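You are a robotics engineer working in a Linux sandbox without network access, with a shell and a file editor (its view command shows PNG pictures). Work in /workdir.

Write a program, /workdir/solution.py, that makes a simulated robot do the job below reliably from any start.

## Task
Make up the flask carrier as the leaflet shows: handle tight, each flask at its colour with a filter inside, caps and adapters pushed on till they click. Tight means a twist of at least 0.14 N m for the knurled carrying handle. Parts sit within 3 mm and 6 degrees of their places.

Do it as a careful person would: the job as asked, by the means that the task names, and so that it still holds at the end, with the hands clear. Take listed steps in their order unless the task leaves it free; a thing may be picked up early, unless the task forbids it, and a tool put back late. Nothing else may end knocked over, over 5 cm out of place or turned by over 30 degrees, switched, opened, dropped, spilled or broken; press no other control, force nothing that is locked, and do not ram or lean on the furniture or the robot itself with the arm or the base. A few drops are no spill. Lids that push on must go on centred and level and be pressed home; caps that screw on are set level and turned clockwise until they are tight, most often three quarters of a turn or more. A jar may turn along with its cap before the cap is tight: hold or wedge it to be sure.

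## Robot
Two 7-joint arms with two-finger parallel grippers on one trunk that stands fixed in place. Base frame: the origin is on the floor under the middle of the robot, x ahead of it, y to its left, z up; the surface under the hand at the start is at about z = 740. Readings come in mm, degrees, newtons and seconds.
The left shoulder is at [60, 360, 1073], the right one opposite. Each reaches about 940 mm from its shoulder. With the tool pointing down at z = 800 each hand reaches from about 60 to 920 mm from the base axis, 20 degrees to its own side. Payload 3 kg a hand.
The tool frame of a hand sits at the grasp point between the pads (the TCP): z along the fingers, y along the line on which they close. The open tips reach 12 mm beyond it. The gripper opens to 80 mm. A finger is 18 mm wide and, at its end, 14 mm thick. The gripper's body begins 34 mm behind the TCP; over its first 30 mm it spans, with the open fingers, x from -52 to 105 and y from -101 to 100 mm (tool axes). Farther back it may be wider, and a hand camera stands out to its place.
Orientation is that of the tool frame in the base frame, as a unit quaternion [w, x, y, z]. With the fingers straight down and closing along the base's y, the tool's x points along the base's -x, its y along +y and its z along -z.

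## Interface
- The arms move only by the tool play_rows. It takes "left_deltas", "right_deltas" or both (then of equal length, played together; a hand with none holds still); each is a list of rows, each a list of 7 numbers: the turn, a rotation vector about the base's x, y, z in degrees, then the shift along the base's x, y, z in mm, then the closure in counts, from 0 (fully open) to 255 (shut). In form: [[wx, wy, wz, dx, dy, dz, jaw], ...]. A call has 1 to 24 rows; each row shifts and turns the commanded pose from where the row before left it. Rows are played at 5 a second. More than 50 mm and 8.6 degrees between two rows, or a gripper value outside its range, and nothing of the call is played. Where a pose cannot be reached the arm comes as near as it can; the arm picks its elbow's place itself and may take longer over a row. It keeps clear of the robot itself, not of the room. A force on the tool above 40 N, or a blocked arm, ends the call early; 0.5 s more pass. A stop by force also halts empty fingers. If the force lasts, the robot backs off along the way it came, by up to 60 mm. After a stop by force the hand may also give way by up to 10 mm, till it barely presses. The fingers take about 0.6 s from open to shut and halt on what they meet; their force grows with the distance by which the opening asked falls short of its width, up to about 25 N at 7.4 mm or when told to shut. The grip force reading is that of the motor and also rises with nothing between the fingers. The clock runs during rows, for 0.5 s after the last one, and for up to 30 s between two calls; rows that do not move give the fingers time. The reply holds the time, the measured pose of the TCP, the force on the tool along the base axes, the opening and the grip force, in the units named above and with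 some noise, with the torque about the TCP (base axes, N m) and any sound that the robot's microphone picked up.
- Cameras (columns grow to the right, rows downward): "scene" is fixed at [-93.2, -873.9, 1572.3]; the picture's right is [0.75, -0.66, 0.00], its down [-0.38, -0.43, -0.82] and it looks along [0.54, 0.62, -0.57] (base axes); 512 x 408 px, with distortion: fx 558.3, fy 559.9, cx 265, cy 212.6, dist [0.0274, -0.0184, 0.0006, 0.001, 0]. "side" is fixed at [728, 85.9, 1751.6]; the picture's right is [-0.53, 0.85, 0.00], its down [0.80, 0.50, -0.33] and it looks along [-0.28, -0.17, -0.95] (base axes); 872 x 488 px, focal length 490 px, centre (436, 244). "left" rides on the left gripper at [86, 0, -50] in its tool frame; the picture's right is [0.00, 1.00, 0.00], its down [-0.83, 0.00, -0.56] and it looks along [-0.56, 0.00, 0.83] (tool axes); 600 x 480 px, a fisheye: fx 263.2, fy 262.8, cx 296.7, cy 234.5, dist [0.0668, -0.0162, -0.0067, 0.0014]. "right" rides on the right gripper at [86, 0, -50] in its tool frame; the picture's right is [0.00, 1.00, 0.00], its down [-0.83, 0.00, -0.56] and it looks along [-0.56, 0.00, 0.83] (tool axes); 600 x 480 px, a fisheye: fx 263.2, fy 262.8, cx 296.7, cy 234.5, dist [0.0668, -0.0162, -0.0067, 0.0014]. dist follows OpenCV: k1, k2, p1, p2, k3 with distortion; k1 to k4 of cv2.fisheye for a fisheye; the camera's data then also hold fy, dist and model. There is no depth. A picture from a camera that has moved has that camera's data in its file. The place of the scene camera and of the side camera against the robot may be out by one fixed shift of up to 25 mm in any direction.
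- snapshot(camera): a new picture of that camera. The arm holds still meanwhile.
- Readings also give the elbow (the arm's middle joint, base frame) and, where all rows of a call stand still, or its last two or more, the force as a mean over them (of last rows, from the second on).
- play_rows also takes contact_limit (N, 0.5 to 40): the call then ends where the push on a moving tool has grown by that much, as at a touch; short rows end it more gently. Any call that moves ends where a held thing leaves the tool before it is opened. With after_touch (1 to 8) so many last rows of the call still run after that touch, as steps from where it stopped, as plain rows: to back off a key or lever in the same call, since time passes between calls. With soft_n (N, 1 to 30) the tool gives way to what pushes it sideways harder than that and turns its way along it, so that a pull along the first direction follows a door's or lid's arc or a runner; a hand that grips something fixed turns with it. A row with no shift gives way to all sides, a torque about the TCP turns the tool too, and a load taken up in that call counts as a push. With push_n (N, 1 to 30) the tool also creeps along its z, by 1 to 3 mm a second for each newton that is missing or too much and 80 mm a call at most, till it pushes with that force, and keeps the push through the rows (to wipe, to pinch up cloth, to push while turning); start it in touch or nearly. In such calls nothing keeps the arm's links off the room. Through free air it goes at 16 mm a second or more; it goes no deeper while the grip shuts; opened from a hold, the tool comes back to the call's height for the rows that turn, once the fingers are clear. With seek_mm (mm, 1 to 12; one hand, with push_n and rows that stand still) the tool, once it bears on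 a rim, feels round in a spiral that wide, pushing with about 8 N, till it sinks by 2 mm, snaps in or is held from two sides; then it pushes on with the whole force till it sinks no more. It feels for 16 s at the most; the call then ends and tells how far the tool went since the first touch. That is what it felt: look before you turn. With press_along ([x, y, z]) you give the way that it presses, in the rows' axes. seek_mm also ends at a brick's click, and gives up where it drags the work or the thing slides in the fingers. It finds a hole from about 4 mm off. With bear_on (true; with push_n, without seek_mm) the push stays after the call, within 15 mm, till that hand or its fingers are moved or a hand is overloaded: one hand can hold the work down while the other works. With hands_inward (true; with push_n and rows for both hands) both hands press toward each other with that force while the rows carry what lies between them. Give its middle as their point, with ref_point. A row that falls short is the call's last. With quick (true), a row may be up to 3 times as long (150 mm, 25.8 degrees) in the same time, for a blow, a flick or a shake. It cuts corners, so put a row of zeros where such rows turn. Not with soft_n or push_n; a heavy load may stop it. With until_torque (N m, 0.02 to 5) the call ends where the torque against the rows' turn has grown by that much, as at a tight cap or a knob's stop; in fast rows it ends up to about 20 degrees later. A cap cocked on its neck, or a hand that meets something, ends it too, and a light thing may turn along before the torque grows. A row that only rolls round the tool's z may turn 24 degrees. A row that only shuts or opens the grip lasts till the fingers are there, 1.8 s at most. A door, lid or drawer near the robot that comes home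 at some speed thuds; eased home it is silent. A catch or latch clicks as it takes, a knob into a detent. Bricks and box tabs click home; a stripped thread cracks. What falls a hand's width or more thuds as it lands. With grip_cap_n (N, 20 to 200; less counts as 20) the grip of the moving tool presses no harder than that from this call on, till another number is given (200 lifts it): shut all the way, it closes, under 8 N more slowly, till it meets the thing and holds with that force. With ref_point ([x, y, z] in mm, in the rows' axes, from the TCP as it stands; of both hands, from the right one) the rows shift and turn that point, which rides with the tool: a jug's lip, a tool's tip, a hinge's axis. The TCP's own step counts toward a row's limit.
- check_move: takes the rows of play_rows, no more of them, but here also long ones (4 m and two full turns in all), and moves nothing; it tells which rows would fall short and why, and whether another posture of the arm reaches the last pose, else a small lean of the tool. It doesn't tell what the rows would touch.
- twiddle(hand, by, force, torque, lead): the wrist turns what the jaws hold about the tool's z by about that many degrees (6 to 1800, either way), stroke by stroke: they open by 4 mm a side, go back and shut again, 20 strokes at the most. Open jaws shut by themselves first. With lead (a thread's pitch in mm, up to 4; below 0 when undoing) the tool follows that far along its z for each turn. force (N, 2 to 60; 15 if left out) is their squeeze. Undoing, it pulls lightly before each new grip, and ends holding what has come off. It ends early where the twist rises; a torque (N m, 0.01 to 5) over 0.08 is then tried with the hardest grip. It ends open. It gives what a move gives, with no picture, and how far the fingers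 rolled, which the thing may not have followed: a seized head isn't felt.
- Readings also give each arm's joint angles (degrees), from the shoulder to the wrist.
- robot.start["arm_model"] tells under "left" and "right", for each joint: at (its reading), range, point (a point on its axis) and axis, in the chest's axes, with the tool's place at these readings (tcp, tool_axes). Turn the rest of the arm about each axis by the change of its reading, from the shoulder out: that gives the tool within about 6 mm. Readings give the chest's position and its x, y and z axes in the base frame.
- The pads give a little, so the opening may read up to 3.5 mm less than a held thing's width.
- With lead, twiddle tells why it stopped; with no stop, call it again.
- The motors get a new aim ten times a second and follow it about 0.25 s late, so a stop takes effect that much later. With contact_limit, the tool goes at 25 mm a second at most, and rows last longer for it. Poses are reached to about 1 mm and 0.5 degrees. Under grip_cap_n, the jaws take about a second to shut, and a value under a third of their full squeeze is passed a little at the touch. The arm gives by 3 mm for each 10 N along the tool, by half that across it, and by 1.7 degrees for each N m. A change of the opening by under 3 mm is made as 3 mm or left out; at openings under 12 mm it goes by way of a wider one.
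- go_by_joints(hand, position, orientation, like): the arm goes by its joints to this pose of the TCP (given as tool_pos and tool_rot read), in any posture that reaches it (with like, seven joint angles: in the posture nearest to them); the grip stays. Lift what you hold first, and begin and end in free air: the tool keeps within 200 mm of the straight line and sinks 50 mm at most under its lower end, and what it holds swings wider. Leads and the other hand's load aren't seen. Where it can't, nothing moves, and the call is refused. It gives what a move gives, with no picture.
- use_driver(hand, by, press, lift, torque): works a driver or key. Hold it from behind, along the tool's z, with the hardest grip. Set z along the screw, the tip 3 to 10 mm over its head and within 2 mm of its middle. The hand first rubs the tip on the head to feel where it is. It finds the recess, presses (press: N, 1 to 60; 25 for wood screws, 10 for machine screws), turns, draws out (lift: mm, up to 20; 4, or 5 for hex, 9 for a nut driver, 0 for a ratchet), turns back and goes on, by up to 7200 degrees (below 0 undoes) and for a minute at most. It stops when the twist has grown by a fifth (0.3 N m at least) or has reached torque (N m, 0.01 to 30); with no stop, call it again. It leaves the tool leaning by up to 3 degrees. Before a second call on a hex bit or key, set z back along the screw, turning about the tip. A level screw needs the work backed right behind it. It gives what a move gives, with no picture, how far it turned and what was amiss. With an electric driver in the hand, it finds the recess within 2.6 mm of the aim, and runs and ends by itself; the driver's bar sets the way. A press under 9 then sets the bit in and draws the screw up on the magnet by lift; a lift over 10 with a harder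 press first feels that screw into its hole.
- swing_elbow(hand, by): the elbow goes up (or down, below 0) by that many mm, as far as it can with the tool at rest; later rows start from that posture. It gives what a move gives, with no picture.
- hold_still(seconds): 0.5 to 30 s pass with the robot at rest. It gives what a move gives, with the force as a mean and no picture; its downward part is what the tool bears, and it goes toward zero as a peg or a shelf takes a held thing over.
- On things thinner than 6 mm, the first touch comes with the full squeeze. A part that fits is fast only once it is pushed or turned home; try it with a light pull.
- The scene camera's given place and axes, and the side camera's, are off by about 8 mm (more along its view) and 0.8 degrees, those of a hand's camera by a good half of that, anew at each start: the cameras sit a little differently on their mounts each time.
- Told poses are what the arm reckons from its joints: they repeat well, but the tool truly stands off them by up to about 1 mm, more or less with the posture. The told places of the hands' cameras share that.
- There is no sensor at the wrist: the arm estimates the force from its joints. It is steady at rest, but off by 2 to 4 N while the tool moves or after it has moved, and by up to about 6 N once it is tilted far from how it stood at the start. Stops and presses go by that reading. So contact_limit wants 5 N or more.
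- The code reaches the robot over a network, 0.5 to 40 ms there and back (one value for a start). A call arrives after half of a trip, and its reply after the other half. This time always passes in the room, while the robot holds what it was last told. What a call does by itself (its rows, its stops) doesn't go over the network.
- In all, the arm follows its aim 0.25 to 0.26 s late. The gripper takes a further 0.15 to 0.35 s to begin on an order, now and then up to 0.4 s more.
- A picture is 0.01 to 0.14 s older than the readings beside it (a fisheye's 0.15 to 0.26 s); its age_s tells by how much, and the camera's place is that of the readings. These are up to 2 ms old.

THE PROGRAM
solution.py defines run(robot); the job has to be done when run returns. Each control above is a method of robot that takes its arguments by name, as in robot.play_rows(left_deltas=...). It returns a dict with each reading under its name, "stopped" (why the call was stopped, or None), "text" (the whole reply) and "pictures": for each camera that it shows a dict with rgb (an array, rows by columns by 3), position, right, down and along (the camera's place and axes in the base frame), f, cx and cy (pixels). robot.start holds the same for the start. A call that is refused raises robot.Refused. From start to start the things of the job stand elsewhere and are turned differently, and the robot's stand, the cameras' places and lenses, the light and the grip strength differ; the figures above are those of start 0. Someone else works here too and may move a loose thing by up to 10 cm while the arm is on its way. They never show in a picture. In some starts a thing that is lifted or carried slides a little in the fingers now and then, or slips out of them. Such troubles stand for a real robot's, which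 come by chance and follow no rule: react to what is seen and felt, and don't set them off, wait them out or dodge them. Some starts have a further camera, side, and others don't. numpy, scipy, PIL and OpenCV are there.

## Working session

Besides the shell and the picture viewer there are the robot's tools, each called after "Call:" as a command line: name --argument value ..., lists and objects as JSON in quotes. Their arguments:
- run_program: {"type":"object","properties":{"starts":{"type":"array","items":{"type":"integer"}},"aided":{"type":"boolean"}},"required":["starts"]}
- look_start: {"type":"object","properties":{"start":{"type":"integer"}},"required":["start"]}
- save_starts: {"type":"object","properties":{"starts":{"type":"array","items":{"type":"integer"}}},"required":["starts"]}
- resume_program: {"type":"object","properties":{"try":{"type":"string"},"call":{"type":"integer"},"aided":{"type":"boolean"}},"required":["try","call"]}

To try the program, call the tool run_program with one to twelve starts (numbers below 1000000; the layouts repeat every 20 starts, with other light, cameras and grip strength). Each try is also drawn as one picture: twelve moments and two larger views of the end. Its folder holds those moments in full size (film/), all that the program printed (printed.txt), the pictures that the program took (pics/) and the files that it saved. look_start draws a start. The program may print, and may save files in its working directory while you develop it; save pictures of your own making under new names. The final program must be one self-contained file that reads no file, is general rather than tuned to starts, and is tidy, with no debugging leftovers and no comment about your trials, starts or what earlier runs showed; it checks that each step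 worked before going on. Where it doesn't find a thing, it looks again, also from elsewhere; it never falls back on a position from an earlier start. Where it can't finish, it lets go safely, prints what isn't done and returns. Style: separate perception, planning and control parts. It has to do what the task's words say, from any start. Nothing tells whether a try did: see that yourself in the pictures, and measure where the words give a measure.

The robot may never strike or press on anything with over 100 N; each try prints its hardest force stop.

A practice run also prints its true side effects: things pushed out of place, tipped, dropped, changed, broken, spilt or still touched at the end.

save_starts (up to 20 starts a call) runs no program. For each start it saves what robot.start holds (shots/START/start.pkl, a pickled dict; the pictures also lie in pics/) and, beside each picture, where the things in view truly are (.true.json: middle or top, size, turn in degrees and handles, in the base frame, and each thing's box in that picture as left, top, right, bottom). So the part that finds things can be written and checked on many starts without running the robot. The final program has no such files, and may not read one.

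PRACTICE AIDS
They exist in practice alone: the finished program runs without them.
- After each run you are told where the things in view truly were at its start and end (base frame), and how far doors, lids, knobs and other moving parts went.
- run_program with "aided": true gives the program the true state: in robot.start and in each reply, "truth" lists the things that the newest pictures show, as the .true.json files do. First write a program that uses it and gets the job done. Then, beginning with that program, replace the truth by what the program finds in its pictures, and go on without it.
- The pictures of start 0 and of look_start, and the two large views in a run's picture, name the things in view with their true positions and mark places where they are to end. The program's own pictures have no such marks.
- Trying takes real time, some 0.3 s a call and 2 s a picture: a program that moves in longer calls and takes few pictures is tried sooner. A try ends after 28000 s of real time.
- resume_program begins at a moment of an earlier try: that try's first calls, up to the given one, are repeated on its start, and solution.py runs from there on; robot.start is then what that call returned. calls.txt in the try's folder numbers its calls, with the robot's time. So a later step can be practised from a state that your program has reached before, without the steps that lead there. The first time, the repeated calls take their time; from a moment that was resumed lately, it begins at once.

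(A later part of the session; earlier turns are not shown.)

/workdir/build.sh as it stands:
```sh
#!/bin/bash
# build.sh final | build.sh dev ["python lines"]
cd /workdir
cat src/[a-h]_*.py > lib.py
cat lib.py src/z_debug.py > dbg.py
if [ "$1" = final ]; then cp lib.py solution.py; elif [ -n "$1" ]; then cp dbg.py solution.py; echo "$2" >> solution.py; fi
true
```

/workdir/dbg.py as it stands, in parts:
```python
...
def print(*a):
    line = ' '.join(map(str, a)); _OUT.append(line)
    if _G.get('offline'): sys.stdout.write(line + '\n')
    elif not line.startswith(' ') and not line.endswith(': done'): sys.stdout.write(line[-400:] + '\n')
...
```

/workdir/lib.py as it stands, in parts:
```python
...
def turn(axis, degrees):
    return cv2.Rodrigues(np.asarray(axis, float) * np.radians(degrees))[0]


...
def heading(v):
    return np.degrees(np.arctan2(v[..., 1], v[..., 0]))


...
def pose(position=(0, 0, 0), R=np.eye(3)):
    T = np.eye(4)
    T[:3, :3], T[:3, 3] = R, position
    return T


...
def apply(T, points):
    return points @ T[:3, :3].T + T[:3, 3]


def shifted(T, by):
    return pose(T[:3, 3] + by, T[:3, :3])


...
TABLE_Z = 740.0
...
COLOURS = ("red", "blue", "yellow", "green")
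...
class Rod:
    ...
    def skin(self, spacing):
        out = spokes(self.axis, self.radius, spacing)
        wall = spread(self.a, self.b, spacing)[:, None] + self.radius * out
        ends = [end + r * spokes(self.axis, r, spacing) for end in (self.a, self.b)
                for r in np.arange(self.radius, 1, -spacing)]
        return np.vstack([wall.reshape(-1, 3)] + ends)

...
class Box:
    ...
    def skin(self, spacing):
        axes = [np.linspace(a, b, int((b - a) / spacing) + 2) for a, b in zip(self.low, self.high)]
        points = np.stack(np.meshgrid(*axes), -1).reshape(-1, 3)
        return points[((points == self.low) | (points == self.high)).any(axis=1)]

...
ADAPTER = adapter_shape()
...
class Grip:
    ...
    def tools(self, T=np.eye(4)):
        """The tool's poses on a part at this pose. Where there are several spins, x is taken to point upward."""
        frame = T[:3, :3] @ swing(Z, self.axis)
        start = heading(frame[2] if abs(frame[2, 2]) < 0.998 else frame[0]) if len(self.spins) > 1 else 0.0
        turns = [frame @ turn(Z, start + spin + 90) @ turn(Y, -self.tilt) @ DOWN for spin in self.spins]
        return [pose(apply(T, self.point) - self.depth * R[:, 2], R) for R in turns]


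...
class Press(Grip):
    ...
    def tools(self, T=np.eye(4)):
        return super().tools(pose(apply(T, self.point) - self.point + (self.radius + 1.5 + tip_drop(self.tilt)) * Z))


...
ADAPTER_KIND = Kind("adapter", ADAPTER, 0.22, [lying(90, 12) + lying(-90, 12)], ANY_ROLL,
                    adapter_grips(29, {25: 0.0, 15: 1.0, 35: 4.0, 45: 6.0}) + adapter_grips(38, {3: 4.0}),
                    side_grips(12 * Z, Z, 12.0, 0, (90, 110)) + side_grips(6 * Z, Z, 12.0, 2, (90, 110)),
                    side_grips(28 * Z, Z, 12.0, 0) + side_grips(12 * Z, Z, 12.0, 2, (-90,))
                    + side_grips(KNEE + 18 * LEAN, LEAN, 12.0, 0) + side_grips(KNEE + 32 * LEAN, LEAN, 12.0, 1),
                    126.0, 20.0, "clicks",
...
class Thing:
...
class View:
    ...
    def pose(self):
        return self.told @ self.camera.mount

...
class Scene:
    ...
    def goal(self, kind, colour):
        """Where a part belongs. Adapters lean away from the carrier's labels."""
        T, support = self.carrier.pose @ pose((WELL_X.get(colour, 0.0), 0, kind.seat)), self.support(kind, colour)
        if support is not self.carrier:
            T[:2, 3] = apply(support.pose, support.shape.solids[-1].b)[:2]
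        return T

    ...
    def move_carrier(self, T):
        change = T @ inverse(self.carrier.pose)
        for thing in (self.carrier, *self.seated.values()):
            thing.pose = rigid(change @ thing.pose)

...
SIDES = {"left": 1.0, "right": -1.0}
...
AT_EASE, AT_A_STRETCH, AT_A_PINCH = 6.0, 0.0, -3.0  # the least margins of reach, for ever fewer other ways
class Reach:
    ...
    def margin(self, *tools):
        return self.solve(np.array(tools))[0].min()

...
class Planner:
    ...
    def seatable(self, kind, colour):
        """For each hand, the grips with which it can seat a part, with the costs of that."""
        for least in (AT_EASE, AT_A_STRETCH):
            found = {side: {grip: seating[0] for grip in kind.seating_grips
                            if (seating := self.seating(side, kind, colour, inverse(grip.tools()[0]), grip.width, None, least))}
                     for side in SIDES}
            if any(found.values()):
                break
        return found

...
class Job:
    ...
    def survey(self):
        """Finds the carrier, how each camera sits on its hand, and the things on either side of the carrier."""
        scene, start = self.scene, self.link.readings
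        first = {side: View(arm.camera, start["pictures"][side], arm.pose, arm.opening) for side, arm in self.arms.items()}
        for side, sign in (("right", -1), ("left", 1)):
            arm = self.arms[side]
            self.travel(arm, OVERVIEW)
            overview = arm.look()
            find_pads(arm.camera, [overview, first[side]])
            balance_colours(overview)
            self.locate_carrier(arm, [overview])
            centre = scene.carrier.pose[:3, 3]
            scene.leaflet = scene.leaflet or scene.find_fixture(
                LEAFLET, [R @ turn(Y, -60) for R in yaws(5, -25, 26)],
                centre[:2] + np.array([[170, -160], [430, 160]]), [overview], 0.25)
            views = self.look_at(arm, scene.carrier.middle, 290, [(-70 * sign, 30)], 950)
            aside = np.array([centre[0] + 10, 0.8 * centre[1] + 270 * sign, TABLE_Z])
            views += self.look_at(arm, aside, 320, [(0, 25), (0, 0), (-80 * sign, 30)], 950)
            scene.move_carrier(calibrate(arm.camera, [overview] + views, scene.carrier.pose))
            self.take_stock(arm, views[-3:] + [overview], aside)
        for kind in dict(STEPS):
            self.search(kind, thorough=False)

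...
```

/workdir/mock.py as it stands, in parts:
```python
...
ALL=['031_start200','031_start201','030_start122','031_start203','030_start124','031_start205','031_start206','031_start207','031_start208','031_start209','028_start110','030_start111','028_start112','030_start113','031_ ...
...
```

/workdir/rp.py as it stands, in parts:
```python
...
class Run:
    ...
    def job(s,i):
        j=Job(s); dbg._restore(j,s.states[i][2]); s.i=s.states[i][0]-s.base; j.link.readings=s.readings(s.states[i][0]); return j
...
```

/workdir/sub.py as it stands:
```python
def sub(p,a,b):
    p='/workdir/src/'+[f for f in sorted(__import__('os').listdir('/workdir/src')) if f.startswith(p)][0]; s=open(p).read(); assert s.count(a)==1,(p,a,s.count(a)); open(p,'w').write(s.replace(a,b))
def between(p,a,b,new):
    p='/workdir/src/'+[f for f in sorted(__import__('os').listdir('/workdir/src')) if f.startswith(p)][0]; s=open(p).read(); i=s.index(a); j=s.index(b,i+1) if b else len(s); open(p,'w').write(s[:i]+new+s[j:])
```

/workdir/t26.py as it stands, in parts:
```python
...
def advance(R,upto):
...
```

```bash
cd /workdir; cat > t58.py <<'EOF'
from rp import *
from mock import ALL
for n in ALL:
    R=Run(n); sc=R.job(0).scene; c=sc.carrier
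    wells=np.array([apply(c.pose,np.array([x,0,0.])) for x in (-108,108)])
    d=lambda t:cKDTree(t.skin[:,:2]).query(c.skin[:,:2])[0].min()
    print(n,c.pose[:2,3].round(),round(heading(c.pose[:3,0])),'tray',sc.tray.pose[:2,3].round(),'mat',sc.mat and sc.mat.pose[:2,3].round(),'leaf',sc.leaflet.pose[:2,3].round(),'gaps',round(d(sc.tray)),sc.mat and round(d(sc.mat)),round(d(sc.leaflet)),'far well',wells[np.argmax(wells[:,0])][:2].round(), 'chest',R.start['chest position'])
EOF
python3 t58.py
```

```text
031_start200 [568.  -0.] 150 tray [ 549. -254.] mat [553. 254.] leaf [767. -40.] gaps 79 80 60 far well [661. -55.] chest [-0.0, 0.1, 1072.9]
031_start201 [543. -44.] -1 tray [ 550. -355.] mat [559. 131.] leaf [ 754. -210.] gaps 203 57 56 far well [651. -45.] chest [0.1, -0.0, 1073.0]
030_start122 [633. -37.] 28 tray [ 650. -304.] mat [648. 183.] leaf [871. -77.] gaps 98 26 91 far well [728.  13.] chest [-0.0, 0.1, 1073.1]
031_start203 [555. -20.] 57 tray [ 560. -255.] mat [550. 250.] leaf [781.  20.] gaps 27 53 116 far well [613.  71.] chest [0.1, 0.0, 1072.9]
030_start124 [547.   6.] 7 tray [ 541. -208.] mat [562. 286.] leaf [754.  -7.] gaps 83 148 61 far well [654.  19.] chest [0.0, 0.0, 1073.0]
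031_start205 [662. 105.] 24 tray [ 648. -204.] mat [654. 292.] leaf [850.  20.] gaps 146 23 47 far well [760. 149.] chest [0.0, -0.1, 1073.1]
031_start206 [546. -63.] -153 tray [ 549. -354.] mat [549. 141.] leaf [ 724. -186.] gaps 123 30 40 far well [641. -13.] chest [0.0, -0.2, 1073.0]
031_start207 [543.  63.] -70 tray [ 542. -210.] mat [549. 300.] leaf [774.   0.] gaps 56 14 149 far well [580. -38.] chest [-0.0, -0.0, 1072.9]
031_start208 [655.   7.] -41 tray [ 649. -205.] mat [651. 299.] leaf [869. -31.] gaps 21 95 81 far well [736. -64.] chest [-0.0, -0.0, 1073.0]
031_start209 [525. -68.] 9 tray [ 546. -249.] mat [550. 249.] leaf [789. -31.] gaps 66 182 109 far well [632. -51.] chest [-0.0, -0.1, 1072.9]
028_start110 [463.  43.] 142 tray [ 449. -205.] mat [451. 299.] leaf [685.  63.] gaps 61 64 94 far well [549. -23.] chest [-0.0, -0.1, 1073.1]
030_start111 [549. -69.] 143 tray [ 546. -368.] mat [550. 150.] leaf [768. -71.] gaps 114 28 81 far well [ 635. -135.] chest [-0.0, 0.1, 1072.9]
028_start112 [652.  41.] -88 tray [ 650. -204.] mat [648. 284.] leaf [862. -31.] gaps 28 20 152 far well [656. -67.] chest [-0.0, 0.1, 1073.0]
030_start113 [596. -89.] 0 tray [ 599. -305.] mat [615. 190.] leaf [813. -64.] gaps 108 166 74 far well [704. -89.] chest [0.3, -0.1, 1073.1]
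031_start214 [570.  10.] -160 tray [ 599. -305.] mat [600. 201.] leaf [820. -93.] gaps 162 31 95 far well [671.  47.] chest [0.1, -0.0, 1072.8]
030_start135 [662. -61.] 171 tray [ 634. -353.] mat [665. 157.] leaf [ 886. -113.] gaps 161 82 75 far well [769. -77.] chest [0.1, -0.1, 1073.1]
030_start116 [581. -37.] 90 tray [ 599. -305.] mat [600. 199.] leaf [825. -58.] gaps 52 15 194 far well [ 581. -145.] chest [-0.0, -0.0, 1072.8]
031_start217 [673.  60.] -116 tray [ 635. -211.] mat [650. 300.] leaf [864.  48.] gaps 55 19 98 far well [721. 157.] chest [0.1, 0.0, 1073.0]
031_start218 [582.  -4.] 111 tray [ 599. -255.] mat [600. 250.] leaf [813. -64.] gaps 32 31 143 far well [ 620. -106.] chest [-0.2, 0.1, 1072.9]
031_start219 [602.   5.] 164 tray [ 601. -255.] mat [600. 250.] leaf [819.  -3.] gaps 105 94 71 far well [705. -26.] chest [-0.3, 0.2, 1073.0]
```

```bash
cd /workdir; cat > t57.py <<'EOF'
from rp import *
from t26 import advance
from multiprocessing import Pool
def one(name):
    R=Run(name); j=advance(R,13); sc=j.scene; k=ADAPTER_KIND; out=[]; rng=np.random.default_rng(int(name[-3:]))
    sc.loose=[]; ty=sc.tray.pose[1,3]+255; n=0
    while n<60:
        x,y,yaw=rng.uniform(620,680),ty+rng.uniform(-45,55),rng.uniform(0,360)
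        sc.move_carrier(pose((x,y,TABLE_Z),turn(Z,yaw)))
        if min(cKDTree(t.skin[:,:2]).query(sc.carrier.skin[:,:2])[0].min()-d for t,d in ((sc.leaflet,35),(sc.tray,12),(sc.mat,12)))<0: continue
        res=[]; n+=1
        for col in COLOURS:
            if sc.goal(k,col)[0,3]>700:
                seat=j.planner.seatable(k,col); 
                if not any(seat.values()):
                    ms={s:max(j.arms[s].reach.margin(g.tools(sc.goal(k,col))[0],shifted(g.tools(sc.goal(k,col))[0],70*Z)) for g in k.seating_grips) for s in SIDES}
                    res.append((col,sc.goal(k,col)[:2,3].round(),{s:round(m,1) for s,m in ms.items()}))
            sc.seated[k,col]=Thing(ADAPTER,sc.goal(k,col),k)
        for col in COLOURS: del sc.seated[k,col]
        if res: out.append(f'  {x:.0f} {y:.0f} yaw {yaw:.0f}: {res}')
    return f'{name}: {len(out)} of {n}\n'+'\n'.join(out)
if __name__=='__main__':
    cv2.setNumThreads(1)
    with Pool(2) as p:
        for s in p.imap_unordered(one,['031_start205','031_start208','030_start122','030_start135','031_start217','028_start112']): print(s,flush=True)
EOF
time timeout 550 python3 t57.py
```

```text
031_start205: 0 of 60

031_start208: 2 of 60
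  667 13 yaw 160: [('red', array([769., -23.]), {'left': np.float64(-4.2), 'right': np.float64(-7.1)})]
  671 63 yaw 137: [('red', array([750., -11.]), {'left': np.float64(-1.3), 'right': np.float64(-0.3)})]
030_start122: 1 of 60
  669 -66 yaw 29: [('green', array([763., -14.]), {'left': np.float64(-11.2), 'right': np.float64(-0.4)})]
030_start135: 0 of 60

031_start217: 3 of 60
  677 12 yaw 155: [('red', array([774., -34.]), {'left': np.float64(-14.4), 'right': np.float64(-5.7)})]
  664 41 yaw 153: [('red', array([760.,  -8.]), {'left': np.float64(-3.7), 'right': np.float64(-6.0)})]
  679 36 yaw 7: [('green', array([786.,  50.]), {'left': np.float64(-7.4), 'right': np.float64(-2.5)})]
028_start112: 1 of 60
  674 78 yaw 151: [('red', array([768.,  26.]), {'left': np.float64(-0.9), 'right': np.float64(-16.6)})]
real	0m18.349s
user	0m33.440s
sys	0m0.525s
```

```bash
cd /workdir; cat > e2.py <<'EOF'
from sub import *
sub('e_','for least in (AT_EASE, AT_A_STRETCH):','for least in (AT_EASE, AT_A_STRETCH, AT_A_PINCH):')
sub('g_','np.array([[170, -160], [430, 160]])','np.array([[170, -230], [430, 140]])')
EOF
python3 e2.py; ./build.sh; time timeout 575 python3 mock.py 5:13 1 > m1.txt 2>&1;  grep -c OK m1.txt; grep FAILED m1.txt; grep '!!!\|SLOW\|>>' m1.txt | head -40
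```

```text
19
== 031_start203 seed 1: FAILED the filter at green could not be put in place t 388 cpu 145
  t104 !!! filter hits fixture 4 [ 556. -123.  760.]
  t95 >> filter at green: no way to take it was found
  t222 !!! reach left -3.2138242815913998 [409. 327. 953.]
  t106 !!! filter hits fixture 8 [ 430. -121.  760.]
real	6m22.459s
user	12m30.694s
sys	0m3.262s
```

```bash
cd /workdir; grep -A60 "FAILED" m1.txt | awk 'NR>1 && /^==/{exit} {print}' | cut -c1-150; cat t45.py | head -30; grep -n "def ortho" -A25 dv.py
```

```text
== 031_start203 seed 1: FAILED the filter at green could not be put in place t 388 cpu 145
  t95 >> filter at green: no way to take it was found
  t111 took [ 589. -211.  789.] right 15 [ 0.  0. 43.] cost 26
  t122 set down [ 476. -266.  754.]
  t134 took [ 476. -266.  754.] right 90 [ 0. 13. 60.] cost 40
  t144 set down [646. -96. 748.]
  t154 took [ 650. -208.  789.] right 25 [ 0.  0. 44.] cost 25
  t164 set down [ 476. -256.  754.]
  t176 took [ 476. -256.  754.] right 90 [ 0. 13. 60.] cost 40
  t183 set down [ 476. -256.  754.]
  t194 took [ 476. -256.  754.] right 90 [ 0. 13. 60.] cost 55
  t202 set down [ 476. -256.  754.]
  t213 took [ 476. -256.  754.] right 90 [ 0. 13. 60.] cost 70
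  t220 set down [ 476. -256.  754.]
  t232 took [ 476. -256.  754.] right 90 [ 0. 13. 60.] cost 85
  t239 set down [ 476. -256.  754.]
  t250 took [ 476. -256.  754.] right 90 [ 0. 13. 60.] cost 100
  t258 set down [ 476. -256.  754.]
  t269 took [ 476. -256.  754.] right 90 [ 0. 13. 60.] cost 115
  t276 set down [ 476. -256.  754.]
  t287 took [ 476. -256.  754.] right 90 [ 0. 13. 60.] cost 130
  t295 set down [ 476. -256.  754.]
  t306 took [ 476. -256.  754.] right 90 [ 0. 13. 60.] cost 145
  t313 set down [ 476. -256.  754.]
  t325 took [ 476. -256.  754.] right 90 [ 0. 13. 60.] cost 160
  t332 set down [ 476. -256.  754.]
  t343 took [ 476. -256.  754.] right 90 [ 0. 13. 60.] cost 175
  t351 set down [ 476. -256.  754.]
  t362 took [ 476. -256.  754.] right 90 [ 0. 13. 60.] cost 190
  t369 set down [ 476. -256.  754.]
  t380 took [ 476. -256.  754.] right 90 [ 0. 13. 60.] cost 205
  t388 set down [ 476. -256.  754.]
from rp import *
ds=pickle.load(open('fds.pkl','rb')); runs={}
rng=np.random.default_rng(0)
def V(run,s):
    if run not in runs: runs.clear(); runs[run]=Run(run)
    v=runs[run].view(s); v.raw=None; return v
sel=[]
for cat in('held','seated','loose'):
    c=[o for o in ds if o[2]==cat and o[4]<2]; sel+=[c[i] for i in rng.choice(len(c),16,replace=False)]
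sel.sort(key=lambda o:o[0]); D=[(o[2],V(o[0],o[1]),pose(o[3]-7.5*Z)) for o in sel]
def shape(p):
    top=Rod(p['zs'],15,15,None,(True,False))
    return Shape([Rod(0,p['zs'],p['rn'],None,(False,False)),top],[Ring(15,p['rt']),Ring(15,p['ri']),Ring(p['zb'],p['rb'])],FILTER.marks,spacing=2.5)
def score(sh):
    qs={}
    for cat,v,T in D:
        U=fit(sh,T,[v],(1,1,0.7,1,1,.01)); qs.setdefault(cat,[]).append((quality(sh,U,[v]),*(U-T)[:3,3],angle_between(U[:3,2],Z)))
    return {k:np.mean(q,axis=0) for k,q in qs.items()}
np.set_printoptions(precision=2)
print('old',score(FILTER))
p=dict(zs=7.5,rn=13,rt=15,ri=10.3,zb=0,rb=13)
for rep in range(2):
  for k,vals in dict(ri=(9.6,10,10.4,10.8,11.2),rt=(14.2,14.6,15),zs=(6.5,7,7.5,8),rb=(12,12.5,13,13.4),zb=(0,.5),rn=(12.6,13,13.4)).items():
    res=[]
    for x in vals:
        q=dict(p,**{k:x})
        if k=='rn': q['rb']=min(q['rb'],x) if q['rb']>x else q['rb']
        s=score(shape(q)); res.append((sum(a[0] for a in s.values()),x)); print(k,x,[round(a[0],3) for a in s.values()],s.keys() if x==vals[0] and k=='ri' else '')
    p[k]=max(res)[1]
print(p,score(shape(p)))
48:def ortho(v,x0,x1,y0,y1,z,res=.5,step=20):
49-    u,w=np.meshgrid(np.arange(x0,x1,res),np.arange(y1,y0,-res))
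50-    uv=v.project(np.dstack([u,w,0*u+z])).astype(np.float32)
51-    im=cv2.remap(np.ascontiguousarray(v.raw[:,:,::-1]),uv,None,cv2.INTER_CUBIC); im=(255*(im/255)**.7).astype(np.uint8)
52-    for k in np.arange(np.ceil(x0/step)*step,x1,step):
53-        c=int((k-x0)/res); cv2.line(im,(c,0),(c,8),(0,0,255),1); cv2.putText(im,str(int(k)),(c-10,20),0,.35,(0,0,255),1)
54-    for k in np.arange(np.ceil(y0/step)*step,y1,step):
55-        c=int((y1-k)/res); cv2.line(im,(0,c),(8,c),(0,0,255),1); cv2.putText(im,str(int(k)),(10,c+3),0,.35,(0,0,255),1)
56-    return im
```

```bash
cd /workdir && cat build.sh && wc -l src/* && grep -n "making_room" -n src/*.py
```

```text
#!/bin/bash
# build.sh final | build.sh dev ["python lines"]
cd /workdir
cat src/[a-h]_*.py > lib.py
cat lib.py src/z_debug.py > dbg.py
if [ "$1" = final ]; then cp lib.py solution.py; elif [ -n "$1" ]; then cp dbg.py solution.py; echo "$2" >> solution.py; fi
true
   106 src/a_geometry.py
   363 src/b_models.py
   366 src/c_perception.py
   255 src/d_scene.py
   527 src/e_planning.py
   254 src/f_control.py
   506 src/g_job.py
   169 src/z_debug.py
  2546 total
src/e_planning.py:301:    def making_room(self, thing, seatable, most):
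src/g_job.py:166:                if option := self.planner.making_room(thing, seatable, cost - 10):
```

```bash
cd /workdir && cat src/e_planning.py
```

```text
# ======================================================================================
# Planning
# ======================================================================================

SIDES = {"left": 1.0, "right": -1.0}
PARKED = {side: pose((400, 520 * sign, 1080), DOWN) for side, sign in SIDES.items()}
STANDOFF = 60.0  # a grasp is looked at from this far back along the tool
AT_EASE, AT_A_STRETCH, AT_A_PINCH = 6.0, 0.0, -3.0  # the least margins of reach, for ever fewer other ways


class Reach:
    """How far an arm's joints stay from their ends at a tool pose, in the best posture with the elbow up."""

    def __init__(self, model, chest):
        points, axes, tcp = np.array(model["point"]), np.array(model["axis"]), np.array(model["tcp"])
        tool_z, forearm = unit(tcp - points[6]), points[4] - points[3]
        self.shoulder = points[1] + chest
        self.upper, self.fore = np.linalg.norm(points[3] - points[1]), np.linalg.norm(forearm)
        self.kink = np.radians(angle_between(forearm, axes[4] * np.sign(axes[4] @ forearm)))
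        self.length, self.offset = (tcp - points[5]) @ tool_z, np.linalg.norm(np.cross(tcp - points[5], tool_z))
        low, high = model["range"][6]
        rolls = np.tile(np.linspace(low, high, 42), 2)[:, None]  # each roll of the hand leaves two postures
        self.branch = np.repeat([-1, 1], 42)[:, None]
        self.rolls, self.roll_margin = np.radians(rolls) * np.sign(axes[6] @ tool_z), np.minimum(rolls - low, high - rolls)

    def solve(self, tools):
        """For poses of the tool: the margin in degrees (below 0 is out of reach), the wrist, its axis and the elbow."""
        def dot(a, b):
            return np.sum(a * b, axis=-1, keepdims=True)
        x, y, z, tcp = (tools[:, None, :3, column] for column in range(4))
        out = np.sin(self.rolls) * y - np.cos(self.rolls) * x
        wrist = tcp - self.length * z - self.offset * out
        span = np.linalg.norm(wrist - self.shoulder, axis=-1, keepdims=True)
        along = (wrist - self.shoulder) / span
        dip = np.arccos(np.clip((span ** 2 + self.fore ** 2 - self.upper ** 2) / (2 * span * self.fore), -1, 1))
        share = np.cos(dip + self.kink) / np.hypot(dot(z, along), dot(out, along))
        bend = np.arctan2(dot(out, along), dot(z, along)) + self.branch * np.arccos(np.clip(share, -1, 1))
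        forearm = np.cos(bend) * z + np.sin(bend) * out
        bulge = unit(dot(forearm, along) * along - forearm)
        swivel = angle_between(bulge, Z - along[..., 2:] * along)[..., None]
        wring = angle_between(np.cross(out, z), np.cross(bulge, along))[..., None]
        margins = np.min(np.broadcast_arrays(
            self.roll_margin - swivel / 2, 95 - np.abs(wrap(np.degrees(bend), 62) - 62), 135 - wring, 70 - 1.5 * swivel,
            np.where(np.abs(share) > 1.02, -90, 90),
            (self.upper + self.fore - 12 - span) / 2 - swivel / 4, (span - 230) / 2 - swivel / 4), axis=0)[..., 0]
        best = np.arange(len(tools)), np.argmax(np.minimum(margins, 40) - swivel[..., 0] / 10, axis=1)
        elbow = wrist - self.fore * (along * np.cos(dip) - bulge * np.sin(dip))
        return margins[best], wrist[best], np.cross(out, z)[best], elbow[best]

    def margin(self, *tools):
        return self.solve(np.array(tools))[0].min()

    def balls(self, tool):
        """Middles of balls of 65 mm radius: two across the wrist, and more along the forearm, which joins it from one side."""
        _, wrist, axis, elbow = (found[0] for found in self.solve(tool[None]))
        return np.linspace([wrist - 12 * axis, wrist + 78 * axis], [elbow, elbow], 5).reshape(-1, 3)[:-1]


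def corners_of(boxes, grow=0.0):
    return np.array([[box.low - grow, box.high + grow] for box in boxes])


HAND_BULK = corners_of(HAND_BODY + [HAND_CAMERA], 2.0)
HAND_SKIN = np.vstack([box.skin(12.0) for box in HAND_BODY + [HAND_CAMERA]])


def hand_boxes(opening, swept=0.0):
    """The hand's boxes as pairs of corners; swept covers its way back along the tool too."""
    boxes = np.vstack([corners_of(fingers(opening)), HAND_BULK])
    boxes[:, 0, 2] -= swept
    return boxes


def hand_skin(tool, opening):
    return apply(tool, np.vstack([HAND_SKIN] + [box.skin(4.0) for box in fingers(opening)]))


def lowest_point(boxes, T):
    return T[2, 3] + (boxes * T[2, :3]).min(axis=1).sum(axis=1).min()


def gap(boxes, T, cloud, bench=True):
    """The least distance (at most 30) from boxes at a pose to a cloud of points and to the bench."""
    local, least = (cloud - T[:3, 3]) @ T[:3, :3], 30.0
    local = local[((local > boxes[:, 0].min(axis=0) - least) & (local < boxes[:, 1].max(axis=0) + least)).all(axis=1)]
    if len(local):
        outside = np.maximum(boxes[:, 0, None] - local, local - boxes[:, 1, None])
        least = min(least, (np.linalg.norm(np.maximum(outside, 0), axis=2) + np.minimum(outside.max(axis=2), 0)).min())
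    return min(least, lowest_point(boxes, T) - TABLE_Z) if bench else least


def sight_gap(eye, target, cloud):
    """How near the points of a cloud come to the line of sight, short of the target's own surroundings."""
    way, length = unit(target - eye), np.linalg.norm(target - eye)
    offsets = cloud[np.linalg.norm(cloud - target, axis=1) > 35] - eye
    return np.linalg.norm(offsets - np.clip(offsets @ way, 0, length - 35)[:, None] * way, axis=1).min(initial=np.inf)


def backed(tool, distance):
    return shifted(tool, -distance * tool[:3, 2])


def between(start, end, count, laps=0):
    """Poses from start to end: the lean of the tool and its turn round the vertical change evenly."""
    def split(T):
        lean = swing(-Z, T[:3, 2])
        return rotation_vector(lean), heading((lean.T @ T[:3, :3] @ DOWN)[:, 0])
    (lean0, yaw0), (lean1, yaw1) = split(start), split(end)
    yaw = wrap(yaw1 - yaw0)
    yaw -= 360 * laps * np.sign(yaw)
    return [pose(start[:3, 3] + part * (end[:3, 3] - start[:3, 3]),
                 turn(lean0 + part * (lean1 - lean0), 1.0) @ turn(Z, yaw0 + part * yaw) @ DOWN)
            for part in np.linspace(0, 1, count + 1)[1:]]


@dataclass
class Grasp:
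    side: str
    grip: Grip
    tool: np.ndarray  # the tool's pose in the base frame
    opening: float
    cost: float


# The costs of the detours that may follow a grasp.
HANDING_COST, MOVING_COST, HANDING_TWICE_COST, SLIDING_COST, VAGUE_COST = 10.0, 24.0, 30.0, 34.0, 70.0
AGAIN_COST = 15.0  # of a further detour, for each time that the part has been laid down
HEMMED_IN_COST = 50.0  # a grasp that costs more is made easier, if it can be, by laying a neighbour aside
NOWHERE = {side: {} for side in SIDES}  # in place of the seating grips, for a part that is only to be laid aside


class Planner:
    """Chooses grasps, viewpoints and ways that the arms reach and that keep clear of the things."""

    def __init__(self, scene, arms):
        self.scene, self.arms = scene, arms
        self.shunned = []  # tool poses at which a grasp has failed, or that an arm did not get to

    def distrust(self, *tools):
        """The cost of trying poses like those that have failed."""
        return 8.0 * sum(close(tool, failed, 80, 18) for tool in tools for failed in self.shunned)

    def cloud(self, *without):
        return np.vstack([np.empty((0, 3))] + [thing.skin for thing in self.scene.things(*without)])

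    def other_arm(self, side):
        """Points on the other arm's hand and forearm."""
        arm = self.arms[other(side)]
        ball = 65 * unit(Box((-1, 1), (-1, 1), (-1, 1)).skin(0.6))
        return np.vstack([hand_skin(arm.pose, arm.opening)] + [middle + ball for middle in arm.reach.balls(arm.pose)])

    def room(self, side, tool, boxes, cloud):
        """The least distance from a hand and its forearm to a cloud and to the bench.

        The arm picks its own posture, so it counts as a tight fit if the wrist would touch when swung round the tool.
        """
        def clearance(balls):
            high = cloud[cloud[:, 2] > balls[:, 2].min() - 100]
            return min(np.linalg.norm(high - balls[:, None], axis=2).min(initial=np.inf), balls[:, 2].min() - TABLE_Z) - 65
        forearm = self.arms[side].reach.balls(tool)
        swung = np.vstack([apply(tool @ pose(R=turn(Z, angle)) @ inverse(tool), forearm[:2]) for angle in (-40, 40)])
        return min(gap(boxes, tool, cloud), clearance(forearm), max(clearance(swung), 1.5))

    def _ranked(self, side, tools, costs, judge, present=None, least=AT_EASE, most=np.inf):
        """Those of some tool poses that are in reach by the least margin and that the judge lets pass, the cheapest first.

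        The judge gets a pose's index and gives None, or a further cost with a finding. Yields the whole cost and that
        finding, as long as it is below the most. Turning away from the present pose, or else from facing ahead, costs too.
        """
        reach, tools = self.arms[side].reach, np.array(tools).reshape(-1, 4, 4)
        leans = angle_between(tools[:, :3, 2], -Z)
        from_other_hand = np.linalg.norm((tools - PARKED[other(side)])[:, :2, 3], axis=1)
        chosen, queue = np.flatnonzero((leans < 65) & (from_other_hand > 230)), []
        if len(chosen):
            margins = np.minimum(reach.solve(tools[chosen])[0], reach.solve(pose(70 * Z) @ tools[chosen])[0])
            for i, margin in zip(chosen[margins > least], margins[margins > least]):
                ahead = turn(Z, heading(tools[i, :3, 3] - reach.shoulder)) @ DOWN if present is None else present[:3, :3]
                turned = np.degrees(np.arccos(np.clip((np.sum(tools[i, :3, :3] * ahead) - 1) / 2, -1, 1)))
                cost = costs[i] + (leans[i] / 30) ** 2 + max(0, 35 - margin) / 8 + max(0, 14 - margin)
                cost += turned / (90 if present is None else 25)
                heapq.heappush(queue, (cost, i, None))
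        while queue and queue[0][0] < most:
            cost, i, verdict = heapq.heappop(queue)
            if verdict:
                yield cost, verdict[1]
            elif verdict := judge(i):
                heapq.heappush(queue, (cost + verdict[0] + self.distrust(tools[i]), i, verdict))

    def grasps(self, side, thing, grips, present=None, least=AT_EASE, most=np.inf):
        """The grasps on a part as it lies, the best first. Grips is a dict of the grips to try with a cost for each."""
        own, cloud = thing.skin, self.cloud(thing)
        cloud = cloud[np.linalg.norm(cloud - thing.middle, axis=1) < 450]
        near = cloud[np.linalg.norm(cloud - thing.middle, axis=1) < 130]
        options = [(grip, tool) for grip in grips for tool in grip.tools(thing.pose)]

        def judge(i):
            grip, tool = options[i]
            shut, verdicts = corners_of(fingers(grip.width + 1)), []
            if gap(shut, tool, near) < 0.5 or gap(shut, tool, own, False) < -1.8 or gap(HAND_BULK, tool, cloud[::5]) < -0.5:
                return None
            lifted = min(gap(hand_boxes(grip.width), shifted(tool, rise * Z), cloud) for rise in (15, 35, 60))
            for play in grip.plays:
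                boxes = hand_boxes(grip.width + play, STANDOFF)
                room = min(lifted, self.room(side, backed(tool, 4.0), boxes, cloud))
                if room > -0.5 and gap(boxes, tool, cloud) > -0.5 and gap(boxes, tool, own, False) > 0.5:
                    verdicts.append((60 / (room + 1.5) ** 2 + (grip.plays[0] - play) / 4, (grip, tool, grip.width + play)))
                    if room > 4:
                        break
            return min(verdicts, key=lambda verdict: verdict[0], default=None)

        costs = [grip.cost + grips[grip] for grip, _ in options]
        for cost, finding in self._ranked(side, [tool for _, tool in options], costs, judge, present, least, most):
            yield Grasp(side, *finding, cost)

    def seating(self, side, kind, colour, held, width, present=None, least=AT_A_PINCH):
        """The cost and the best tool pose at which a part held like this (its pose in the tool frame) is seated.

        A round part keeps the heading that it has at the present pose of the tool, if that is given.
        """
        cloud, goal = self.cloud(*self.scene.stack(colour)), self.scene.goal(kind, colour)
        spins = [0.0] if kind is ADAPTER_KIND else np.arange(0.0, 360, 15)
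        if present is not None and kind is not ADAPTER_KIND:
            now = present @ held
            spins = [heading((swing(now[:3, 2], Z) @ now[:3, :3])[:, 0]) - heading(goal[:3, 0])]
        tools = [goal @ pose(R=turn(Z, spin)) @ inverse(held) for spin in spins]

        def judge(i):
            room = min([self.room(side, tools[i], hand_boxes(width + 9, STANDOFF), cloud)]
                       + [gap(hand_boxes(width), shifted(tools[i], rise * Z), cloud) for rise in (15, 35, 60)])
            sight = sight_gap(apply(tools[i], HAND_CAMERA_AT) + (kind.entry + 12) * Z, goal[:3, 3] + kind.entry * Z, cloud)
            return (10 / room + max(0, 30 - sight) / 6, tools[i]) if room > 1 else None

        return next(self._ranked(side, tools, np.zeros(len(tools)), judge, present, least), None)

    def seatable(self, kind, colour):
        """For each hand, the grips with which it can seat a part, with the costs of that."""
        for least in (AT_EASE, AT_A_STRETCH, AT_A_PINCH):
            found = {side: {grip: seating[0] for grip in kind.seating_grips
                            if (seating := self.seating(side, kind, colour, inverse(grip.tools()[0]), grip.width, None, least))}
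                     for side in SIDES}
            if any(found.values()):
                break
        return found

    def retaking(self, thing, colour, sides=tuple(SIDES), present=None):
        """The best grasp on a part in its place with which it can be set straight there, or None."""
        def straightens(grasp):
            return self.seating(grasp.side, thing.kind, colour, inverse(grasp.tool) @ thing.pose, grasp.grip.width, grasp.tool)
        seatable = self.seatable(thing.kind, colour)
        grasps = [next(filter(straightens, self.grasps(side, thing, seatable[side], present, AT_A_PINCH)), None)
                  for side in sides]
        return min(filter(None, grasps), key=lambda grasp: grasp.cost, default=None)

    def plan(self, thing, seatable, sides=tuple(SIDES), present=None, final=False):
        """The grasp that best brings a loose part on toward its place, or None.

        The part may go there straight or by way of the other hand. Unless final, it may also be laid in the open to be
        taken anew, go to the other hand and back, or be slid out of a narrow place.
        """
        kind, best, most = thing.kind, None, np.inf
        every_grip, passing_grips = dict.fromkeys(kind.grips, 0.0), dict.fromkeys(kind.passing_grips, 0.0)

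        def can_hand_over(grasp):
            return self.handing(grasp.side, thing, inverse(grasp.tool) @ thing.pose, grasp.grip, seatable[other(grasp.side)])

        def can_hand_twice(grasp):
            held = inverse(grasp.tool) @ thing.pose
< truncated lines 268-280 >
..., passing_grips, can_hand_over, 20, AT_EASE)
                 for side in sides if seatable[other(side)]]
        if not final:
            cramped = kind.presses and not thing.in_hole and not self.lies_open(thing, 0 * Z)
            presses = dict.fromkeys(kind.presses if cramped else (), 0.0)
            later = min([*seatable["left"].values(), *seatable["right"].values()], default=0.0) + AGAIN_COST * thing.moves
            detours = [(MOVING_COST, every_grip, can_move, 6, AT_EASE),
                       (HANDING_TWICE_COST, every_grip, can_hand_twice, 12, AT_EASE),
                       (SLIDING_COST, presses, can_slide, 12, AT_A_STRETCH),
                       (VAGUE_COST, every_grip, None, 1, AT_A_STRETCH),
                       (VAGUE_COST + 10, presses, can_loosen, 12, AT_A_STRETCH)]
            ways += [(cost + later, side, *how) for cost, *how in detours for side in sides]
        for detour, side, grips, works, tries, least in ways:
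            grasps = self.grasps(side, thing, grips, present, least, most - detour)
            for grasp in itertools.islice(grasps, tries * (detour < most)):
                if works is None or works(grasp) is not None:
                    grasp.cost += detour
                    best, most = grasp, grasp.cost
                    break
        return best

    def making_room(self, thing, seatable, most):
        """A loose neighbour without which a part's grasp costs no more than the most, and a grasp to lay it aside; or None.

        Of those that help alike, it is the nearest.
        """
        def distance(neighbour):
            return np.linalg.norm(neighbour.middle - thing.middle)

        def cost_without(neighbour):
            self.scene.loose.remove(neighbour)
            grasp = self.plan(thing, seatable)
            self.scene.loose.append(neighbour)
            return grasp.cost if grasp else np.inf

        near = [neighbour for neighbour in self.scene.loose if neighbour.kind is not thing.kind and distance(neighbour) < 170]
        costs = {neighbour: cost_without(neighbour) for neighbour in sorted(near, key=distance)[:5]}
        for neighbour in sorted(costs, key=costs.get):
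            if costs[neighbour] <= most and (grasp := self.plan(neighbour, NOWHERE)):
                return neighbour, grasp
        return None

    def handing(self, side, thing, held, grip, new_grips):
        """The giving hand's pose and the other hand's grasp for a hand-over to one of some grips (with costs), or None."""
        taker, options, cloud = other(side), [], self.cloud(thing)
        giver = inverse(held)  # all is first worked out in the part's frame
        giver_skin = np.vstack([hand_skin(backed(giver, back), grip.width + 10) for back in (0, 25)])
        for new_grip in sorted(new_grips, key=lambda new: new.cost + new_grips[new])[:8]:
            for tool in new_grip.tools():
                room = gap(hand_boxes(new_grip.width + 14, STANDOFF), tool, giver_skin, False)
                if room > 2.5 and angle_between(tool[:3, 2], giver[:3, 2]) > 55:
                    options += [(new_grip.cost + new_grips[new_grip] + 10 / room + cost, new_grip, T @ giver, T @ tool)
                                for cost, T in self._meetings(side, giver, tool)]
        for cost, new_grip, giving, taking in sorted(options, key=lambda option: option[0] + self.distrust(*option[2:]))[:40]:
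            apart = np.linalg.norm(self.arms[side].reach.balls(giving)[:, None] - self.arms[taker].reach.balls(taking), axis=2)
            if apart.min() > 170 and min(gap(hand_boxes(40), T, cloud) for T in (giving, taking)) > 20:
                return giving, Grasp(taker, new_grip, taking, new_grip.width + 14, cost)
        return None

    def _meetings(self, side, giver, taker):
        """Poses of the part over the bench, with their costs, at which both hands reach it, each from its own side."""
        place = np.array([max(500.0, self.scene.bench()[0, 0] + 70), 0.0, 1020.0])
        inward = unit(SIDES[side] * (taker[:3, 2] - giver[:3, 2]))
        onward = unit(taker[:3, 2] + giver[:3, 2] + 0.01 * giver[:3, 0])
        onward = unit(onward - onward @ inward * inward)
        own = np.column_stack([np.cross(onward, inward), inward, -onward])
        turns = [turn(Z, yaw) @ turn(Y, -pitch) @ own.T for yaw in (-30, 0, 30) for pitch in (-40, -20, 0, 20, 40)]
        poses = np.array([pose(place - R @ taker[:3, 3], R) for R in turns])
        margins = np.minimum(self.arms[side].reach.solve(poses @ giver)[0], self.arms[other(side)].reach.solve(poses @ taker)[0])
        return [(max(0, 50 - margin) / 6, T) for margin, T in zip(margins, poses) if margin > 10]

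    def open_places(self, cloud):
        """Points, well apart, on free stretches of the bench among the fixtures and on the tray, with how free they are."""
        scene = self.scene
        places = scene.resting_places(scene.bench() + ((50, 0), (-70, 0)), 10.0)
        free = np.zeros(len(places))
        for level in (TABLE_Z, TABLE_Z + SHEET):
            here = places[:, 2] == level
            others = np.vstack([places[~here], cloud[cloud[:, 2] > level + 1]] + [thing.skin for thing in [scene.mat] if thing])
            free[here] = np.minimum(cKDTree(others[:, :2]).query(places[here, :2])[0], 80)
        kept = []
        for i in np.argsort(-free):
            if free[i] > 35 and all(np.linalg.norm(places[i] - places[j]) > 70 for j in kept):
                kept.append(i)
        return places[kept], free[kept]

    def setting_down(self, side, thing, held, grip, seatable, anyhow=False):
        """The tool pose at which a held part lies in the open, so that it can go on from there to its seat, or None.

        With anyhow it is stood there just as it hangs, even if it will topple.
        """
        cloud, rest, options, costs = self.cloud(thing), DOWN @ held[:3, :3], [], []
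        if not anyhow and thing.kind.rests[0] is UPRIGHT and abs(rest[2, 2]) > 0.6:
            rest = swing(rest[:, 2] * np.sign(rest[2, 2]), Z) @ rest
        elif not anyhow:
            rest = toppled(thing.shape, pose(R=rest), lambda points: 0.0)[:3, :3]
        boxes, (places, frees) = hand_boxes(grip.width + 18), self.open_places(cloud)
        shoulders = np.array([arm.reach.shoulder for arm in self.arms.values()])
        for (spot, place), R in itertools.product(enumerate(places), yaws(45)):
            T = resting_on(thing.shape, R @ rest, place)
            drop = 1 + max(0.0, place[2] - lowest_point(boxes, T @ inverse(held)))
            if drop < 12:
                options.append((spot, T, shifted(T @ inverse(held), drop * Z)))
                costs.append((80 - frees[spot]) / 10 + np.linalg.norm(shoulders - place, axis=1).max() / 100 + drop)
        tries = np.zeros(len(places))

        def judge(i):
            spot, T, tool = options[i]
            laid = Thing(thing.shape, T, thing.kind)
            around = cloud[cloud[:, 2] > laid.skin[:, 2].min()]
            if tries[spot] > 2 or tries.sum() > 20 or np.linalg.norm(laid.skin - thing.skin, axis=1).max() < 20:
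                return None
            if len(around) and cKDTree(laid.skin).query(around, distance_upper_bound=10)[0].min() < 10:
                return None
            if self.room(side, backed(tool, 5.0), hand_boxes(grip.width + 18, STANDOFF), around) < 4:
                return None
            tries[spot] += 1
            return (0.0, tool) if seatable is NOWHERE or self.plan(laid, seatable, final=True) else None

        best = next(self._ranked(side, [tool for *_, tool in options], costs, judge), None)

    def slides(self, side, thing, tool):
        """Yields the ways along which a part that is pressed at this tool pose can be slid, the easiest first.

        Each has its cost, the room round the part at its end, and its level steps.
        """
        scene, cloud, skin, boxes = self.scene, self.cloud(thing), thing.skin[::3], hand_boxes(1.0)
        cloud = cloud[np.linalg.norm(cloud - thing.middle, axis=1) < 500]
        tree, tall = cKDTree(cloud[cloud[:, 2] > skin[:, 2].min() + 1]), cloud[cloud[:, 2] > TABLE_Z + SHEET + 1]

        def buried(shift):
            return sum(other.holds(skin + shift + 2.5 * Z).sum() for other in scene.things(thing)
                       if np.linalg.norm(other.middle - thing.middle - shift) < other.shape.reach + thing.shape.reach)

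        def room(shift):
            return min(gap(boxes, shifted(tool, shift - sunk * Z), tall, False) for sunk in (0, SHEET))

        def passable(shift):
            return (scene.overhang(skin + shift) <= overhang and self.arms[side].reach.margin(shifted(tool, shift)) > -1
                    and room(shift) > least_room and buried(shift) <= most_buried)

        least_room, most_buried, overhang = min(4.0, room(0 * Z) - 0.5), buried(0 * Z), scene.overhang(skin)
        queue, seen = [(0.0, (0, 0), np.empty((0, 3)))], {(0, 0)}
        while queue:
            cost, cell, steps = heapq.heappop(queue)
            free = tree.query(skin + steps.sum(axis=0))[0].min()
            yield cost, free, steps
            for step in itertools.product((-1, 0, 1), repeat=2):
                onward, way = tuple(np.add(cell, step)), np.vstack([steps, (8.0 * step[0], 8.0 * step[1], 0)])
                if onward not in seen and np.hypot(*onward) < 30:
                    seen.add(onward)
                    if passable(way.sum(axis=0)):
                        heapq.heappush(queue, (cost + np.linalg.norm(way[-1]) * (1 + 12 / (free + 2)), onward, way))

    def sliding(self, side, thing, tool):
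        """The level steps that slide a pressed part to where it can be gripped, or None."""
        tried = [0 * Z]
        for cost, free, steps in self.slides(side, thing, tool):
            if free > max(12, 42 - cost / 15) and np.linalg.norm(tried - steps.sum(axis=0), axis=1).min() > 24:
                tried.append(steps.sum(axis=0))
                if self.lies_open(thing, tried[-1]):
                    return steps
                if len(tried) > 12:
                    break
        return None

    def loosening(self, side, thing, tool):
        """The level steps that slide a pressed part to where it has the most room, or None if that is hardly more."""
        ways = list(itertools.islice(self.slides(side, thing, tool), 300))
        _, free, steps = max(ways, key=lambda way: way[1] - way[0] / 40)
        return steps if free > ways[0][1] + 6 else None

    def lies_open(self, thing, shift):
        """Whether there would be ample room to grip a part after a level shift."""
        before, grips = thing.pose, dict.fromkeys(thing.kind.grips, 0.0)
        thing.pose = toppled(thing.shape, shifted(before, shift), self.scene.surface) if shift.any() else before
        found = any(next(self.grasps(side, thing, grips, most=9.0), None) for side in SIDES)
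        thing.pose = before
        return found

    def viewpoint(self, side, target, distance, yaw, slant, lowest=0.0):
        """A tool pose from which the camera looks at a target about as asked, with a clear sight if it can be; or None."""
        cloud, arm = np.vstack([self.cloud(), self.other_arm(side)]), self.arms[side]
        tall = cloud[cloud[:, 2] > target[2] + 60]
        for clear, further, veer in itertools.product((22, 0), (0, 25, 50, 90, 140), (0, 25, -25, 50, -50)):
            R = turn(Z, yaw + veer) @ turn(Y, max(0.0, 22 - slant)) @ DOWN
            eye = target + (distance + further) * turn(Z, yaw + veer) @ turn(Y, -slant) @ Z
            tool = pose(eye - R @ HAND_CAMERA_AT, R)
            if (tool[2, 3] >= lowest and sight_gap(eye, target, tall) >= clear and arm.reach.margin(tool) > 8
                    and self.room(side, tool, self._load(side), cloud) > 15):
                return tool
        return None

    def _load(self, side):
        """The boxes of a hand as it is now, with what it holds."""
        arm = self.arms[side]
        if arm.part is None:
            return hand_boxes(80.0)
        skins = [apply(arm.held, solid.skin(4.0)) for solid in arm.part.shape.solids]
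        return np.vstack([hand_boxes(arm.opening), [[skin.min(axis=0), skin.max(axis=0)] for skin in skins]])

    @staticmethod
    def _from_under(tool, boxes, cloud):
        """The pose beside a given one from which the way up is clear: the same, unless something hangs over it."""
        best, most, need = tool, -np.inf, min(9.0, gap(boxes, tool, cloud, False) - 1)
        rises = np.arange(12, cloud[:, 2].max() - lowest_point(boxes, tool), 12)
        for aside in [0 * Z, *(length * way for length in (20, 45, 80) for way in spokes(Z, 1.0, 1.0))]:
            way = [*np.linspace(0.2 * aside, aside, 5), *(aside + rise * Z for rise in rises)]
            room = min(gap(boxes, shifted(tool, shift), cloud, False) for shift in way)
            if room > most + 1 or room > need:
                best, most = shifted(tool, aside), room
            if room > need:
                break
        return best

    def routes(self, side, end, opening=None):
        """Clear ways, the hand turning one way round and then the other.

        Each has legs of poses: straight there, or aside, up, across, down and aside again. A long way passes over the
        height of all loose things, since they may have been moved.
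        """
        arm = self.arms[side]
        start, things = arm.pose, self.cloud(arm.part)
        cloud = np.vstack([things, self.other_arm(side)])
        boxes = self._load(side) if arm.part or opening is None else np.vstack([hand_boxes(opening), hand_boxes(arm.opening)])
        ends = min(self.room(side, T, boxes, cloud) for T in (start, end))
        feet = [self._from_under(T, boxes, things) if len(things) else T for T in (start, end)]
        top, far = max(start[2, 3], end[2, 3]), np.linalg.norm((end - start)[:2, 3]) > 100
        floor = max((thing.skin[:, 2].max() for thing in self.scene.loose), default=TABLE_Z) if far else TABLE_Z
        for laps in sorted((0, 1), key=lambda laps: -min(arm.reach.margin(*between(start, end, 24, laps)), 3.0)):
            for height in [None] + list(np.arange(top, max(top, 1130) + 1, 20)):
                over = [start, end] if height is None else [shifted(T, (height - T[2, 3]) * Z) for T in feet]
                count = 2 + int(np.linalg.norm(over[1][:3, 3] - over[0][:3, 3]) / 20
                                + np.linalg.norm(rotation_vector(end[:3, :3] @ start[:3, :3].T)) / 8) + 24 * laps
                across = between(*over, count, laps)
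                need = min(14.0, ends - 1) if height is None and count < 5 else 14.0
                if all(min(lowest_point(boxes, T) - floor, self.room(side, T, boxes, cloud)) > need for T in across[:-1]):
                    yield [across] if height is None else [[feet[0]], [over[0]], across, [feet[1]], [end]]
                    break


def other(side):
    return "left" if side == "right" else "right"
```

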